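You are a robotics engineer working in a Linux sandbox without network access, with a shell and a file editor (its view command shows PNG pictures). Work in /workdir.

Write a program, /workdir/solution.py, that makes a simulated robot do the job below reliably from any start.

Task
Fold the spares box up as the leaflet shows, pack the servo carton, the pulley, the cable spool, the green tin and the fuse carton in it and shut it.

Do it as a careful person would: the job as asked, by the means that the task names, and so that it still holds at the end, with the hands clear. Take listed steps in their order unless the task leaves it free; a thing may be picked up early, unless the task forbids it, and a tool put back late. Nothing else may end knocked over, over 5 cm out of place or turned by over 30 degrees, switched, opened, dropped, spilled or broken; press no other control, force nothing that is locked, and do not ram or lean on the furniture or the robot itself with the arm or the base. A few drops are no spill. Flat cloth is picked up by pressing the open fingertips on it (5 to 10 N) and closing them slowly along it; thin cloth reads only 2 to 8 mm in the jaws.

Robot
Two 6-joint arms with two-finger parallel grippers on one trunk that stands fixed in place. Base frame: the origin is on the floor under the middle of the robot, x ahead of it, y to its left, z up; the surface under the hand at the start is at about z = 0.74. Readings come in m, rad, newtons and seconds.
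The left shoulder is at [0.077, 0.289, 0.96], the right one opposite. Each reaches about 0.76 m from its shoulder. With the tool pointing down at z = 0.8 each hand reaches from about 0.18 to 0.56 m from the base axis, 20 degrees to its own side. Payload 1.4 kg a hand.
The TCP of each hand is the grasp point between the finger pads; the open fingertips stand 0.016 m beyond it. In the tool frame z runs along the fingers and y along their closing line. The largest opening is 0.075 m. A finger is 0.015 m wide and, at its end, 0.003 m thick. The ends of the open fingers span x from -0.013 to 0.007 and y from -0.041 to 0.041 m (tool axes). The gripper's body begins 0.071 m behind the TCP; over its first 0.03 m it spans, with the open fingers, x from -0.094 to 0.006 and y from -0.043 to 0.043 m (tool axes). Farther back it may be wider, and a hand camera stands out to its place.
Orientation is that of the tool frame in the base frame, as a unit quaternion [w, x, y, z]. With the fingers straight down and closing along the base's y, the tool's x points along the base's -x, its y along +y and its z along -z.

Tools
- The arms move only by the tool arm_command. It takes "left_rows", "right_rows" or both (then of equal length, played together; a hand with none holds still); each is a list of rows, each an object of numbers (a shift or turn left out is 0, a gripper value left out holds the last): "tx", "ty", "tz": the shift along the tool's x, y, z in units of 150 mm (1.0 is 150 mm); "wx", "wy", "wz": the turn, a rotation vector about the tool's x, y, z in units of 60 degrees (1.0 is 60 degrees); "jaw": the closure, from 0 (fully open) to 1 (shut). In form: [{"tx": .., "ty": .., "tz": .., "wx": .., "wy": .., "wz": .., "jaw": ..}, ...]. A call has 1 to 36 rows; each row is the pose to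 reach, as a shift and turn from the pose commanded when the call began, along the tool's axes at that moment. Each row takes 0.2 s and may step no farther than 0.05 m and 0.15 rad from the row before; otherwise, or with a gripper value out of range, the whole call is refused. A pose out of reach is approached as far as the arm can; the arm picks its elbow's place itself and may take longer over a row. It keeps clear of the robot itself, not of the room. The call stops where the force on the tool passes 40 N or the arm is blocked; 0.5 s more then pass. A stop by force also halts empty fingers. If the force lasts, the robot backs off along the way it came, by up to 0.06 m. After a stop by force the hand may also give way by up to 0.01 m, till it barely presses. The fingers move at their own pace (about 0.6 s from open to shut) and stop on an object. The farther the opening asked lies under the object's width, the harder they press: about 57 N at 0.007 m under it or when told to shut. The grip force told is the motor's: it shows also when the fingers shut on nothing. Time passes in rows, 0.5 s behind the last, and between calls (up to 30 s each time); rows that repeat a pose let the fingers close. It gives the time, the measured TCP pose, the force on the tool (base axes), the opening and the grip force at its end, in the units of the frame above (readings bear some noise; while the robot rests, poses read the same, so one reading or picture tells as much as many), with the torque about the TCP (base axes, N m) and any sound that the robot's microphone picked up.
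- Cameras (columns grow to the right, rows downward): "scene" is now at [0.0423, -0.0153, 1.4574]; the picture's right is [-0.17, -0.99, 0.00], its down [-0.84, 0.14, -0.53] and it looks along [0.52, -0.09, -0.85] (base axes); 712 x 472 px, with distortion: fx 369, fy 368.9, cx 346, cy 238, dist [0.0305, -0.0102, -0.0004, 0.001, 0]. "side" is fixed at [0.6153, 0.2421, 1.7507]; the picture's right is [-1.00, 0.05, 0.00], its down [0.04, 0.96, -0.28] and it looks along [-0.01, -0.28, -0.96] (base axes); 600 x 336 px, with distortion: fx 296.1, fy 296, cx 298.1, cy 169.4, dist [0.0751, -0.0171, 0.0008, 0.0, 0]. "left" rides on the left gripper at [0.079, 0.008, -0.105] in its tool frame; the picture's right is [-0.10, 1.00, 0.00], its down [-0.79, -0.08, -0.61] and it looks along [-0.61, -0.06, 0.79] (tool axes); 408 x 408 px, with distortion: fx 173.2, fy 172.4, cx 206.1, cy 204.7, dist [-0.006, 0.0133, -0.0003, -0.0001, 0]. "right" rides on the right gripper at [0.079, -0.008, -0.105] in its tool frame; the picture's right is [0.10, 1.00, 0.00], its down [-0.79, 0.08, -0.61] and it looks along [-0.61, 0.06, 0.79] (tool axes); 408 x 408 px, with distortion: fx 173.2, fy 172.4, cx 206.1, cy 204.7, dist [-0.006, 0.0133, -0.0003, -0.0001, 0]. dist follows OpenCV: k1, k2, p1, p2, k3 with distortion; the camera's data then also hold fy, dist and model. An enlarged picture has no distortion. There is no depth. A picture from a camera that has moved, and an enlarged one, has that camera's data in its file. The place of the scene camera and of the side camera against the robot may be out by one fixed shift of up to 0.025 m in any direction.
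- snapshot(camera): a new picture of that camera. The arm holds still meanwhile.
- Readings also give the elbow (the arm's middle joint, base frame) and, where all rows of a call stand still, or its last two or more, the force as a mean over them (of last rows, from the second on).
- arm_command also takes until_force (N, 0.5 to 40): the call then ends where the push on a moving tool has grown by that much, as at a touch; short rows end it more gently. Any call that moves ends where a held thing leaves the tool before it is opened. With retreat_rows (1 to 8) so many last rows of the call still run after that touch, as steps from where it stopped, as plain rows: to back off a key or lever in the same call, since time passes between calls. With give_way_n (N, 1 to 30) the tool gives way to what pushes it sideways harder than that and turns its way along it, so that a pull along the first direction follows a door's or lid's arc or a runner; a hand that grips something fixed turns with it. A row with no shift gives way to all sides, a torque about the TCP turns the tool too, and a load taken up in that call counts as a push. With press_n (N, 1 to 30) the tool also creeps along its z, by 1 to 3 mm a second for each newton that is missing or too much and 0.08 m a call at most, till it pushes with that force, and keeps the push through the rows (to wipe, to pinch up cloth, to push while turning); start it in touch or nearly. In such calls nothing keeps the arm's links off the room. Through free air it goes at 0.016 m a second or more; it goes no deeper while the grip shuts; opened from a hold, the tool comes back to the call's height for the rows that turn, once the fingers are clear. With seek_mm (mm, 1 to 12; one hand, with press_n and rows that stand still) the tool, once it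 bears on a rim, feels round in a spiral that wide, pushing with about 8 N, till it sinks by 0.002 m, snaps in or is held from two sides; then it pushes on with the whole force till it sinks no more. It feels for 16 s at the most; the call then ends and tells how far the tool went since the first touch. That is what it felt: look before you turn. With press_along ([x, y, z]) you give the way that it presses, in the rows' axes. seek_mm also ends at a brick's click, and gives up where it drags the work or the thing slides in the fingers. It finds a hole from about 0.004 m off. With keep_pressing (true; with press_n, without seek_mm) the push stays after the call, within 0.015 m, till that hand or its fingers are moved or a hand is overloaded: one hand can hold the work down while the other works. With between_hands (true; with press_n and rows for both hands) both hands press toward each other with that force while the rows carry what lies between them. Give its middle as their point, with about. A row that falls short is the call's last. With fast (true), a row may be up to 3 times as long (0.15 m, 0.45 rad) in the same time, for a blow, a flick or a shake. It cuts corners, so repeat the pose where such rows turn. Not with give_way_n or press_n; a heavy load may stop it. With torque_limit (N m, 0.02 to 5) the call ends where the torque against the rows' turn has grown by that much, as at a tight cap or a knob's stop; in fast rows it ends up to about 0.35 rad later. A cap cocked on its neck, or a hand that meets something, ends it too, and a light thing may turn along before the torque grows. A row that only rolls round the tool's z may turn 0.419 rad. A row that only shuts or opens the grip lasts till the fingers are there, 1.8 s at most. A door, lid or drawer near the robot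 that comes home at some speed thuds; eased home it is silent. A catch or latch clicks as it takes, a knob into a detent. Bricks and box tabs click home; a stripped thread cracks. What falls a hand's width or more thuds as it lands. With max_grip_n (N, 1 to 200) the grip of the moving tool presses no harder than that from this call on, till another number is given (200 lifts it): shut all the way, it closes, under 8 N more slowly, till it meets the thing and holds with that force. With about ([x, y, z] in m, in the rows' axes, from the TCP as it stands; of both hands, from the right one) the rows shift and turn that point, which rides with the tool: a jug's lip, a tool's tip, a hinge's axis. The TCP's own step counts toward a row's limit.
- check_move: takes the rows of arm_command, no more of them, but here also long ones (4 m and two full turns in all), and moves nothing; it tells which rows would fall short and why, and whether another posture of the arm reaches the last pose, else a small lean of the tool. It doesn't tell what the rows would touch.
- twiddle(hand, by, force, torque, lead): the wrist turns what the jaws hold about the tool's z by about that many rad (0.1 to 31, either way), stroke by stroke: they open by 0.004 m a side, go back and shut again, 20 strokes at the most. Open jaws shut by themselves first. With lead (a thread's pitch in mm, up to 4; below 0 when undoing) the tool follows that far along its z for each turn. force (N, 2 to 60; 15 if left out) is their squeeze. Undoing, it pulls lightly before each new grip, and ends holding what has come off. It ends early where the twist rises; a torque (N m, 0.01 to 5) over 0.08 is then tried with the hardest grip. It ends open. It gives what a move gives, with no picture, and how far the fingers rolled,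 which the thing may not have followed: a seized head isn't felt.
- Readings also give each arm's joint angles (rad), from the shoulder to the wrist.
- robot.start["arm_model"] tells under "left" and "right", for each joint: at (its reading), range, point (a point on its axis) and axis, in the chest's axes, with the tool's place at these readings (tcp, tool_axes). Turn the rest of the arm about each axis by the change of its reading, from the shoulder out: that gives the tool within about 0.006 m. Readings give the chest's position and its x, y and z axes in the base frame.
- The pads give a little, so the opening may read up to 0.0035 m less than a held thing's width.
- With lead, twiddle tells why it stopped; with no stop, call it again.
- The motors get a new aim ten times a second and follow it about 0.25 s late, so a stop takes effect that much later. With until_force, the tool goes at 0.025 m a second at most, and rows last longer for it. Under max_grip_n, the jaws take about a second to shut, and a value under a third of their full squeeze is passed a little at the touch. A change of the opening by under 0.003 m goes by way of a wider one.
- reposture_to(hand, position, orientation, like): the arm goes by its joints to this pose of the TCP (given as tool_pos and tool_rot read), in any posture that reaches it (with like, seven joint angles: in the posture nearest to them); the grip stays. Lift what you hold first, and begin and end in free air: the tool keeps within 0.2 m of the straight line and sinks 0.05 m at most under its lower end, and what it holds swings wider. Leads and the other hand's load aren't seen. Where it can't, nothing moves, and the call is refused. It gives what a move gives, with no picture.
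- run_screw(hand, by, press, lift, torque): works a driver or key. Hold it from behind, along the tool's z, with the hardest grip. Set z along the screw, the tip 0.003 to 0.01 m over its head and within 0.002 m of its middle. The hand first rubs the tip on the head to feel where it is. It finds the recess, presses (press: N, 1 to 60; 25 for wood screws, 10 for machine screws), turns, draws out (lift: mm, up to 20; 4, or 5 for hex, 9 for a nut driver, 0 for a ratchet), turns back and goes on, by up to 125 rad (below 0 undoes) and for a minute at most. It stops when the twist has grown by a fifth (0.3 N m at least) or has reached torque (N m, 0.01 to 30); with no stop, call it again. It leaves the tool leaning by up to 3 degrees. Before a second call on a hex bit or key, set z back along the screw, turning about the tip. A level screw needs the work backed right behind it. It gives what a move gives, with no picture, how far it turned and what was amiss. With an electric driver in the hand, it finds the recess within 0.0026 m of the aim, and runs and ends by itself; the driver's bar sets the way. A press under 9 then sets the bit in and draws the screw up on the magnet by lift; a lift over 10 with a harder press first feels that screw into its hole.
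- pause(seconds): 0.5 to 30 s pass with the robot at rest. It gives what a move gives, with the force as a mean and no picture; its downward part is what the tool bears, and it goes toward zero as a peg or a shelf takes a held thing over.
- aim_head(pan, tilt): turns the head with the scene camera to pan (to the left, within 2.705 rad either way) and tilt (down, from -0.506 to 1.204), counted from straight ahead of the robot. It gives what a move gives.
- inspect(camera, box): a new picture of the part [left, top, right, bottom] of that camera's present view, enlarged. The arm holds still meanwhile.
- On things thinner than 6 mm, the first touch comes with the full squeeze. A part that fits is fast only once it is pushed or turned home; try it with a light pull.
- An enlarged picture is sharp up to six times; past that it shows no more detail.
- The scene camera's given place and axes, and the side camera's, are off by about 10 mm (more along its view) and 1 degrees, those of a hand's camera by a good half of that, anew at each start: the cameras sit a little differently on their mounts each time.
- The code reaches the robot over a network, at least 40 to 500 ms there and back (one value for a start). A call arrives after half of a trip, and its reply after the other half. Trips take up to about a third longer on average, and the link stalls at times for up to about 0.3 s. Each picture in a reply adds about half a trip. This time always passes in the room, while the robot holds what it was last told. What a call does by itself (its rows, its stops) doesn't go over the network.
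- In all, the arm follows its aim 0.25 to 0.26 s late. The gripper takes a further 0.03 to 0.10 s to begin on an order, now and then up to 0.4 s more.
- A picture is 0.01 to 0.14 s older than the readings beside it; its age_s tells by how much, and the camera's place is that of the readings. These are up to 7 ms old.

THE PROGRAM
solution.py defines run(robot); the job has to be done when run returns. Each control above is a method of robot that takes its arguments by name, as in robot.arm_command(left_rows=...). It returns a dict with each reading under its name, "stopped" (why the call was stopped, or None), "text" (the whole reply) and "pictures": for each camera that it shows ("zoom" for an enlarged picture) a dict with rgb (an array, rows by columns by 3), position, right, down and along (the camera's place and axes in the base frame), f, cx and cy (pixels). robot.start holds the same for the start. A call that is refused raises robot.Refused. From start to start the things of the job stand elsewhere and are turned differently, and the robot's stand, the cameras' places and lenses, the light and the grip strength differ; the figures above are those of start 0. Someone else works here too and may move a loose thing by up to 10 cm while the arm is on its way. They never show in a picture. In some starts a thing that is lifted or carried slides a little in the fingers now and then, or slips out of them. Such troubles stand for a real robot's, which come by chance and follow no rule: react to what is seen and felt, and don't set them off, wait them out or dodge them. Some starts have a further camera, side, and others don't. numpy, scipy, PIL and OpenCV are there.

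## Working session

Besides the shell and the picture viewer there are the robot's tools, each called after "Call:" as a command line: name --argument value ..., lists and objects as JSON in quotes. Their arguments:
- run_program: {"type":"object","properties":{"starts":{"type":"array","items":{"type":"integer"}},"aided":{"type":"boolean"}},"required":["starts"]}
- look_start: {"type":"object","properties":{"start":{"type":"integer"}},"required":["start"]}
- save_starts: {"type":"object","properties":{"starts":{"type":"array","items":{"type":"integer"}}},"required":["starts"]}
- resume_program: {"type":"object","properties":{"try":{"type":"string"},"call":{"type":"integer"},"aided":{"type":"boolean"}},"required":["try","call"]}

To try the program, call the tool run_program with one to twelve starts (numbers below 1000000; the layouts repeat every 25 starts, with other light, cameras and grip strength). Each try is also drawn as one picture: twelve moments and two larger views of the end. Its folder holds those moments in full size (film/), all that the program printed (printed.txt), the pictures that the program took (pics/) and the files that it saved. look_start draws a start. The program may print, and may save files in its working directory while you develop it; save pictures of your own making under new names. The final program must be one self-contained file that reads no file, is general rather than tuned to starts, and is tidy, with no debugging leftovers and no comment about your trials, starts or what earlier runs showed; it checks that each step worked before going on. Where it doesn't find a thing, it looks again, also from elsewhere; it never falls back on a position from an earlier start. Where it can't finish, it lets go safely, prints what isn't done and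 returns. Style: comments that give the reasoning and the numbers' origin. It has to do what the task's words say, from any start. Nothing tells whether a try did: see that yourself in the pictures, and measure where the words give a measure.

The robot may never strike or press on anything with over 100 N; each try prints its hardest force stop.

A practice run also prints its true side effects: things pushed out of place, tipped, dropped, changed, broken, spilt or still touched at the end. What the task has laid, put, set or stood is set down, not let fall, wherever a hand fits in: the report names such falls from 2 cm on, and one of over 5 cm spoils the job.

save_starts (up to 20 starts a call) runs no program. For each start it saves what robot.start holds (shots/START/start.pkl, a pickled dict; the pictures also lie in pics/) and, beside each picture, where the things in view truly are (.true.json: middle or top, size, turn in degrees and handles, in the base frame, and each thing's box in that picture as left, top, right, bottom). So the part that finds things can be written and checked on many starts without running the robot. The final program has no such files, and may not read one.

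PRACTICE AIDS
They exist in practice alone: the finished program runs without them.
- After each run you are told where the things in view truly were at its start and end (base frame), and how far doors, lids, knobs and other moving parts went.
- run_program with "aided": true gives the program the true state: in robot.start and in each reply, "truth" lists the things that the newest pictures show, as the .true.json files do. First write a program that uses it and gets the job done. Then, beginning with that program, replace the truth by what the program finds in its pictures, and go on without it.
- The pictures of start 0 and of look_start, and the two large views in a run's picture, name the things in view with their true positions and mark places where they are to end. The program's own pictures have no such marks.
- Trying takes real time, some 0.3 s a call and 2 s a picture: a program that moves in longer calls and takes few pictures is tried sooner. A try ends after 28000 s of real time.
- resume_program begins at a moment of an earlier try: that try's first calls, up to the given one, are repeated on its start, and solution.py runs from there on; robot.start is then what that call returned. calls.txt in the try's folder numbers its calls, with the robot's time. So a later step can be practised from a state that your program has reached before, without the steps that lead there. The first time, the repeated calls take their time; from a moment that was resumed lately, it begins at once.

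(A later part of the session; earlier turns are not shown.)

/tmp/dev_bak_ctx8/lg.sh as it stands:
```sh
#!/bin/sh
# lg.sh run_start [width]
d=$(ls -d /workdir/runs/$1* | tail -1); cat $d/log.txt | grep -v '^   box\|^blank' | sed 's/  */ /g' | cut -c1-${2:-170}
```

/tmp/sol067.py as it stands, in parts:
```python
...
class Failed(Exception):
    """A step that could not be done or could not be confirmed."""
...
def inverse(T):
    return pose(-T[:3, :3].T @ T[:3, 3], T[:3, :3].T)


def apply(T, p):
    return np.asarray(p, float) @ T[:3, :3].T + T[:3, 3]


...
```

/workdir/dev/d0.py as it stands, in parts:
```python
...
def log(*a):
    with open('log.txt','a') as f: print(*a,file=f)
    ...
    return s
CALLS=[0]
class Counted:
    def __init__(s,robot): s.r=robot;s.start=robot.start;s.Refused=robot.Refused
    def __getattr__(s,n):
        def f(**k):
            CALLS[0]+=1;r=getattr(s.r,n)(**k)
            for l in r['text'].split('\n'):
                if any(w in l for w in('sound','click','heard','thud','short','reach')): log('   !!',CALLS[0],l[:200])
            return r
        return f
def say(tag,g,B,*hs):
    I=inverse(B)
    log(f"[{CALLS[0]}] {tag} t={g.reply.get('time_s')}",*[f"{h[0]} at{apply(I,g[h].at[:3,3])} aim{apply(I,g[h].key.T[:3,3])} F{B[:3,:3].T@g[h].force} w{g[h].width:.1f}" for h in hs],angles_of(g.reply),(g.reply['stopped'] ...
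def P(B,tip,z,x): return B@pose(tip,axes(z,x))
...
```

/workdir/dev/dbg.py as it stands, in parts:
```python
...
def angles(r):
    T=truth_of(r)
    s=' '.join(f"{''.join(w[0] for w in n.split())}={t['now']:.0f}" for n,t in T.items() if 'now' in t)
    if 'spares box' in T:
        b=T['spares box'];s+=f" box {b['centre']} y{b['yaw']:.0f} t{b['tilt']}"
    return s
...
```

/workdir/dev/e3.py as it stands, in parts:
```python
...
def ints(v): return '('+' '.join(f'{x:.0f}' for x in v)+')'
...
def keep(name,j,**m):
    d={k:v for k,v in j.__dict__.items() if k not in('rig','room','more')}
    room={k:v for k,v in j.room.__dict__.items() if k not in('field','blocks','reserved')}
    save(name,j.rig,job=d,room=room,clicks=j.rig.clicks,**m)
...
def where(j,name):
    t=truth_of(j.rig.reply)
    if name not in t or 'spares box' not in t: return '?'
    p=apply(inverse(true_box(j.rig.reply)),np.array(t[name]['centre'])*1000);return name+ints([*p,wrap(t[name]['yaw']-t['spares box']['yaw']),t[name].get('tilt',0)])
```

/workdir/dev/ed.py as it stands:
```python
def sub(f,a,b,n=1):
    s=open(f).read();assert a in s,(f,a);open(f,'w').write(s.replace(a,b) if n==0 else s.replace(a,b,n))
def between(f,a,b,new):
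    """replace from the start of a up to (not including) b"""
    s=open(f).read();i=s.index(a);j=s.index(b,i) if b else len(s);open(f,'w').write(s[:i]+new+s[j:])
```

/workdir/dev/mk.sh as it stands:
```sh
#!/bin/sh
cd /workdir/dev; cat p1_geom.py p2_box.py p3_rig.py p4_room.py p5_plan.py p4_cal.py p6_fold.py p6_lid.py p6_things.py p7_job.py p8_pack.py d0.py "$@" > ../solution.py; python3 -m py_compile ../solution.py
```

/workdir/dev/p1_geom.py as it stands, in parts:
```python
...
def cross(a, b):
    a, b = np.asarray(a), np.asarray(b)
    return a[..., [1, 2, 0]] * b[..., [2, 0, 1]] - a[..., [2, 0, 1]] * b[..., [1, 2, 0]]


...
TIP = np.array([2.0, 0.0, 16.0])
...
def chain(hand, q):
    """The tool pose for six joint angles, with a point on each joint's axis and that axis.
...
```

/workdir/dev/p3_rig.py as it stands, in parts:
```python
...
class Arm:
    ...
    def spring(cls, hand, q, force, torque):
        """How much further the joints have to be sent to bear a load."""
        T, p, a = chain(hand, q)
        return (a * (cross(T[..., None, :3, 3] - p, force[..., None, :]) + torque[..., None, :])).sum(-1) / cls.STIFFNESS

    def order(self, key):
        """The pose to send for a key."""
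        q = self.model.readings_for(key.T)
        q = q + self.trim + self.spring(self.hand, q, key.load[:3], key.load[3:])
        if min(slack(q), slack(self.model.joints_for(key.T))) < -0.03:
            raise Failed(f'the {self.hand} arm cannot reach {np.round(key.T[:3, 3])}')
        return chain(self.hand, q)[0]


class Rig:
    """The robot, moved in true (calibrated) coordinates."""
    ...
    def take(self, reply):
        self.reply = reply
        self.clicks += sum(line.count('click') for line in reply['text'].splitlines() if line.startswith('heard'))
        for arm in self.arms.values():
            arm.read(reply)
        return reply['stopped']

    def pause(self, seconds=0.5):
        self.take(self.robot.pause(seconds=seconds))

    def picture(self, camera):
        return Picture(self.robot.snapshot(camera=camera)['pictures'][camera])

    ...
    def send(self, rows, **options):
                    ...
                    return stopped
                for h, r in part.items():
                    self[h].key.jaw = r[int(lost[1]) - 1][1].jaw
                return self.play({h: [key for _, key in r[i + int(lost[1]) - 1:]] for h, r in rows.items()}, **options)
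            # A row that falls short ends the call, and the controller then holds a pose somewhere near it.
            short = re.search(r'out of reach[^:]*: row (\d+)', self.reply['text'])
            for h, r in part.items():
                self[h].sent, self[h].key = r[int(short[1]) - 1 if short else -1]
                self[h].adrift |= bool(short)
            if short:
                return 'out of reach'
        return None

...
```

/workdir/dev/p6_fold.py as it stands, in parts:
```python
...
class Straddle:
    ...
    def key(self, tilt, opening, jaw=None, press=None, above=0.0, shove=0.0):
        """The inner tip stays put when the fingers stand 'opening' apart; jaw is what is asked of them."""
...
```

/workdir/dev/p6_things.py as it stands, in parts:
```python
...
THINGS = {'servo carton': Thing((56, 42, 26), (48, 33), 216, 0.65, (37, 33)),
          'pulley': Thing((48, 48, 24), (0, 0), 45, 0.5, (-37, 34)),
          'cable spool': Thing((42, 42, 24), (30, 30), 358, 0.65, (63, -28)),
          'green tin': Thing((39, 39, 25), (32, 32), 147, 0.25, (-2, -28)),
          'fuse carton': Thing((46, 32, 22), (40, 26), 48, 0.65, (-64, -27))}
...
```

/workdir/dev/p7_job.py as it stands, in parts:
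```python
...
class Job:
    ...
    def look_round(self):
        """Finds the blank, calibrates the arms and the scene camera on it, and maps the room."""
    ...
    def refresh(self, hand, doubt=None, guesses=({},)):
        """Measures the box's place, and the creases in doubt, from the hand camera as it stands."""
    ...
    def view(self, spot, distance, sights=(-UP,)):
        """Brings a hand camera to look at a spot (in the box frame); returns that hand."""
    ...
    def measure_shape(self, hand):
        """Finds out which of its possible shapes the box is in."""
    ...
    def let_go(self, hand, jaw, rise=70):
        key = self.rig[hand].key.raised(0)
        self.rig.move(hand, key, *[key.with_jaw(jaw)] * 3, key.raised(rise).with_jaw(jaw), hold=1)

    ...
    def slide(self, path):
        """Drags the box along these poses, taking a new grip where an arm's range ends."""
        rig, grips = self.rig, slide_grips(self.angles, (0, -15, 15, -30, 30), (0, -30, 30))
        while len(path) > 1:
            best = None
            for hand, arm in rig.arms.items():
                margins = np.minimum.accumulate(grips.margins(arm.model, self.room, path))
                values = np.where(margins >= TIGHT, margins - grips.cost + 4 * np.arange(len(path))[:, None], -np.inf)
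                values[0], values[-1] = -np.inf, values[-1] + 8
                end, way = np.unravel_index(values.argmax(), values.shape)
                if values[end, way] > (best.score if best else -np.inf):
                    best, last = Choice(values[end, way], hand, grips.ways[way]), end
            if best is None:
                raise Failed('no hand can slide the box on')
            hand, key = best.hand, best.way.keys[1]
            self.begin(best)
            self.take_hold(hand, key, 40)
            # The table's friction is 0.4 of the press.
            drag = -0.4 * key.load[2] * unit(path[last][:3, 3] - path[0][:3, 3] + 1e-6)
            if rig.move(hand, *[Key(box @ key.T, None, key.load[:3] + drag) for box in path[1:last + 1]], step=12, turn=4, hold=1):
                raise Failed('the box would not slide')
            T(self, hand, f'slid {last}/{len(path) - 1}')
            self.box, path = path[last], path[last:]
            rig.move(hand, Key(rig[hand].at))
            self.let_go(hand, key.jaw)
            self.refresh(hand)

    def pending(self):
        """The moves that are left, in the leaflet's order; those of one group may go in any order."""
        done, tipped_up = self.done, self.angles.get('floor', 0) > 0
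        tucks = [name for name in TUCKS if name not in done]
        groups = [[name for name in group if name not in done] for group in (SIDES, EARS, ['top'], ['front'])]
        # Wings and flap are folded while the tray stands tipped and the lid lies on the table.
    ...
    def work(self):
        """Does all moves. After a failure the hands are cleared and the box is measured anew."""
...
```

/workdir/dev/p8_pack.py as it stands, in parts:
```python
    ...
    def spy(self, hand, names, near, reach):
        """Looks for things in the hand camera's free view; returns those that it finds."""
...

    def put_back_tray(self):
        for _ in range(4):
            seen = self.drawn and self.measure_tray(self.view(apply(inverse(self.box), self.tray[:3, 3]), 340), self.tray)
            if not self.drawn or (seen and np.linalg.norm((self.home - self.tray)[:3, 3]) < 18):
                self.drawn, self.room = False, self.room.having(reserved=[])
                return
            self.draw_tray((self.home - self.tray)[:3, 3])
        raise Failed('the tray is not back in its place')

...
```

```bash
cd /workdir/dev; cat > /tmp/e.py <<'EOF'
from ed import *
sub('p3_rig.py','''    def order(self, key):
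        """The pose to send for a key."""''','''    def check_sent(self):
        """Rows count from the controller's own pose, which it doesn't tell and at times drops unasked.
        The load shows how far the joints' springs are bent, and so where that pose must be."""
        torque = self.torque - cross(self.told[:3, :3] @ TIP, self.force)
        held = chain(self.hand, self.q - self.spring(self.hand, self.q, self.force, torque))[0]
        miss = np.linalg.norm((held - self.sent)[:3, 3])
        MISS.append(miss)
        if miss > 15: log('   !! miss', CALLS[0], self.hand, round(miss), ints(self.force), self.adrift)
        if miss > 30:
            self.sent, self.trim, self.adrift = held, np.zeros(6), True

    def order(self, key):
        """The pose to send for a key."""''')
sub('p3_rig.py','''        self.take(self.robot.pause(seconds=seconds))
''','''        self.take(self.robot.pause(seconds=seconds))
        for arm in self.arms.values():
            arm.check_sent()
''')
sub('p3_rig.py','''                self[h].adrift |= bool(short)
''','''                self[h].adrift |= bool(short)
            for arm in self.arms.values():
                arm.check_sent()
''')
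sub('d0.py','''                if any(w in l for w in('sound','click','heard','thud','short','reach')): log('   !!',CALLS[0],l[:200])
''','''                if any(w in l for w in('sound','click','heard','thud','short','reach')): log('   !!',CALLS[0],l[:200])
                else:
                    k_=re.sub(r'[-\\d.]+','',l)[:60]
                    if k_ not in SEEN: SEEN.add(k_);open('texts.txt','a').write(f'{CALLS[0]} {l[:300]}\\n')
''')
sub('d0.py','CALLS=[0]\n','CALLS=[0];SEEN=set();MISS=[]\n')
EOF
PYTHONPATH=. python3 /tmp/e.py
cat > e2.py <<'EOF'
@guarded
def run(robot):
    j=Job(Rig(Counted(robot)))
    try:
        j.look_round();keep('cal',j)
        j.work()
        log('DONE')
    finally:
        log('miss',np.percentile(MISS,[50,90,99,100]))
EOF
head -20 p1_geom.py; grep -n "^TIP" p*.py; ./mk.sh e3.py e2.py; wc ../solution.py; cat counter.txt | wc -c; cat sm.sh lg.sh
```

```text
import copy
import functools
import itertools
import math
import re

import cv2
import numpy as np
from scipy.ndimage import distance_transform_edt, map_coordinates
from scipy.sparse import coo_matrix
from scipy.sparse.csgraph import dijkstra
from scipy.spatial import cKDTree
from scipy.spatial.distance import cdist

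# ---------------------------------------------------------------- geometry
# Lengths are in mm throughout (the robot's metres are converted where they come in and go out),
# poses are 4x4 matrices, and angles are in degrees except for joint angles.

EX, EY, UP = np.eye(3)
TABLE_Z = 740.0
p1_geom.py:137:TIP = np.array([2.0, 0.0, 16.0])
p4_cal.py:7:TIP_WINDOW = [140, 140, 280, 280]
  3037  20029 157953 ../solution.py
15
#!/bin/sh
# one line per try of a run
for d in /workdir/runs/$1_*; do echo "$(basename $d): $(grep '^==\|^FAILED\|^CRASH\|Failed\|Error\|^place\|^DONE' $d/log.txt | sed 's/^== //; s/ cost .* t / t/; s/) (.*/)/; s/left /L/; s/right /R/; s/ left / l/; s/ right / r/' | cut -c1-${2:-70} | tr '\n' '|')"; done
#!/bin/sh
# lg.sh run_start [width] [from pattern]
cat /workdir/runs/$1/log.txt | grep -v '^   box\|^blank\|^  File\|^    [a-z]' | sed 's/  */ /g' | awk "/${3:-.}/{p=1} p" | cut -c1-${2:-170}
```

```bash
cd /workdir/dev; ./lg.sh 067_start0 130 | grep -n -B22 -A8 "does not look" | head -80
```

```text
162-== VARIANT 11
163- fit right 488 0.97 f35(1) f3(2)
164- rest 3 
165-325 stroke 65 at(-42 259 9) lag(2 4 4) w51.0 F(-1 4 18) lf=6 
166- fit right 476 0.97 f35(1) f12(2)
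167- rest 12 
168-331 stroke 55 at(-43 257 15) lag(3 -2 3) w52.5 F(1 6 20) lf=62 
169- fit right 449 0.92 f34(1) f28(2)
170- rest 28 lf=28 box (386 -240 784 162 34)
171-337 stroke 36 at(-41 253 14) lag(1 -9 -1) w41.9 F(-1 4 13) lf=87 
172-339 held at(-41 250 11) lag(1 -9 3) w28.7 F(-0 4 17) lf=107 
173- fit right 472 0.95 f34(1) f62(1)
174- rest 62 lf=62
175- fit right 478 0.91 f33(1) f60(1) b0(0)
176-saved flap after call 344
177-place (520 -260 100) (21 20 23 -inf) evals 56 cost 294
178- fit right 304 0.92 rbe87(2) f34(1)
179-349 holds at(-111 50 45) lag(-0 -1 -1) w1.9 F(-0 0 0) box (391 -226 742 162 0) 
180-350 slid 8/8 at(-142 108 45) lag(0 2 -1) w1.9 F(-3 -0 -0) box (522 -253 742 101 0) 
181- fit right 441 0.77 f-2(0)
182-== left wing right 21 cost 0.0 [] t 1092
183- fit right 139 0.41 f20(1) lw28(2)
184:FAILED the box does not look as it should bw=32 box (519 -256 747 99 4)
185- fit right 1077 0.99 b32(0) f60(0) f0(0)
186- fit right 1075 0.99 b32(0) f60(0) lw-0(1)
187-place (520 -180 40) (22 21 17 25) evals 22 cost 241
188- fit right 279 0.91
189-368 holds at(-111 -2 24) lag(-0 2 -2) w2.2 F(0 -1 1) box (519 -256 742 99 0) 
190-369 slid 7/7 at(19 80 26) lag(4 2 -4) w2.2 F(-1 0 4) box (519 -177 742 41 0) 
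191- fit right 375 0.98
192-== back right 22 cost 1.6 [] t 1152
--
237- rest 66 rlw=67
238-454 over 165 at(73 221 8) lag(-4 -1 0) w26.5 F(0 0 20) rlw=157 
239- fit left 544 0.92 f37(0) f60(1) lw85(1) rw91(1)
240- rest 91 rlw=94
241- fit left 624 0.91 f37(1) f59(0) lw89(1) rw91(1) b0(0)
242-saved right_wing after call 459
243-== floor right 24 cost 0.2 [] t 1404
244- fit right 179 0.91 f37(1)
245-466 tipped 0 at(-113 0 22) lag(1 -0 0) w2.0 F(0 1 1) box (536 -185 742 39 0) 
246- fit right 441 1.0 lw87(1) f-1(1) b31(3)
247-468 left at(-113 2 85) lag(3 -2 7) w30.0 F(-0 1 -0) 
248-saved floor after call 468
249-place (440 -260 140) (5) evals 53 cost 406
250- fit right 420 0.94 b34(1)
251-473 holds at(-112 30 23) lag(0 0 -1) w2.3 F(1 -0 1) 
252-474 slid 11/11 at(-126 -110 22) lag(-1 -0 0) w2.3 F(1 -1 2) box (444 -253 742 139 0) 
253- fit right 383 1.0 b31(1)
254-== lid right 5 cost 3.4 [(np.float64(7.2), 0)] t 1468
255-shut (0, 60, array([-42., 0., 0.]), array([10.6, 10.6, -0. ])) (84 -71 52) (2 8 6) (-6 6 -6) {'right back ear': 87, 'left back ear
256- fit left 423 1.0 lbe84(1) b35(1) lw88(3) l3(1)
257-482 holds at(85 -71 52) lag(-1 1 1) w0.0 F(2 1 11) 
258- fit right 48 1.0 b36(3) rw95(2)
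259:FAILED the box does not look as it should 
260- fit right 544 0.96 b34(1) f62(2) lw87(1) rw94(1) l3(1)
261- fit right 543 0.96 rbe87(10) b33(1) f62(2) lw87(1) rw93(1) l3(1)
262-place (440 -20 -160) (-0) evals 59 cost 395
263- fit right 304 0.93
264-500 holds at(110 0 22) lag(1 -0 0) w2.4 F(-0 -0 0) 
265-501 slid 13/13 at(211 -80 23) lag(0 1 -1) w2.4 F(-0 1 0) box (442 -19 742 -161 0) 
266- fit right 389 0.95 b24(4)
267-== lid right -4 cost 4.7 [(np.float64(4.7), 0)] t 1562
```

```bash
cd /workdir/dev; cat > /tmp/e.py <<'EOF'
from ed import *
sub('p7_job.py','''            self.let_go(hand, key.jaw)
            self.refresh(hand)
''','''            self.let_go(hand, key.jaw)
            if not self.angles.get('floor'):
                self.refresh(hand)
                continue
            self.measure_shape(hand)
            if not self.angles['floor']:
                raise Failed('the tray has fallen back')
''')
sub('p8_pack.py','''    def put_back_tray(self):
''','''    def count_things(self):
        for distance in (260, 200):
            log('count', distance)
            found = self.spy(self.view([0, 0, 0], distance), THINGS, self.box[:3, 3], 125)[0]
            log('   ', *[where(self, name) + (ints(apply(inverse(self.box), found[name][:3, 3])[:2]) if name in found else '-') for name in THINGS])

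    def put_back_tray(self):
        self.count_things()
''')
EOF
PYTHONPATH=. python3 /tmp/e.py; ./mk.sh e3.py e2.py
```

```text
(no output)
```

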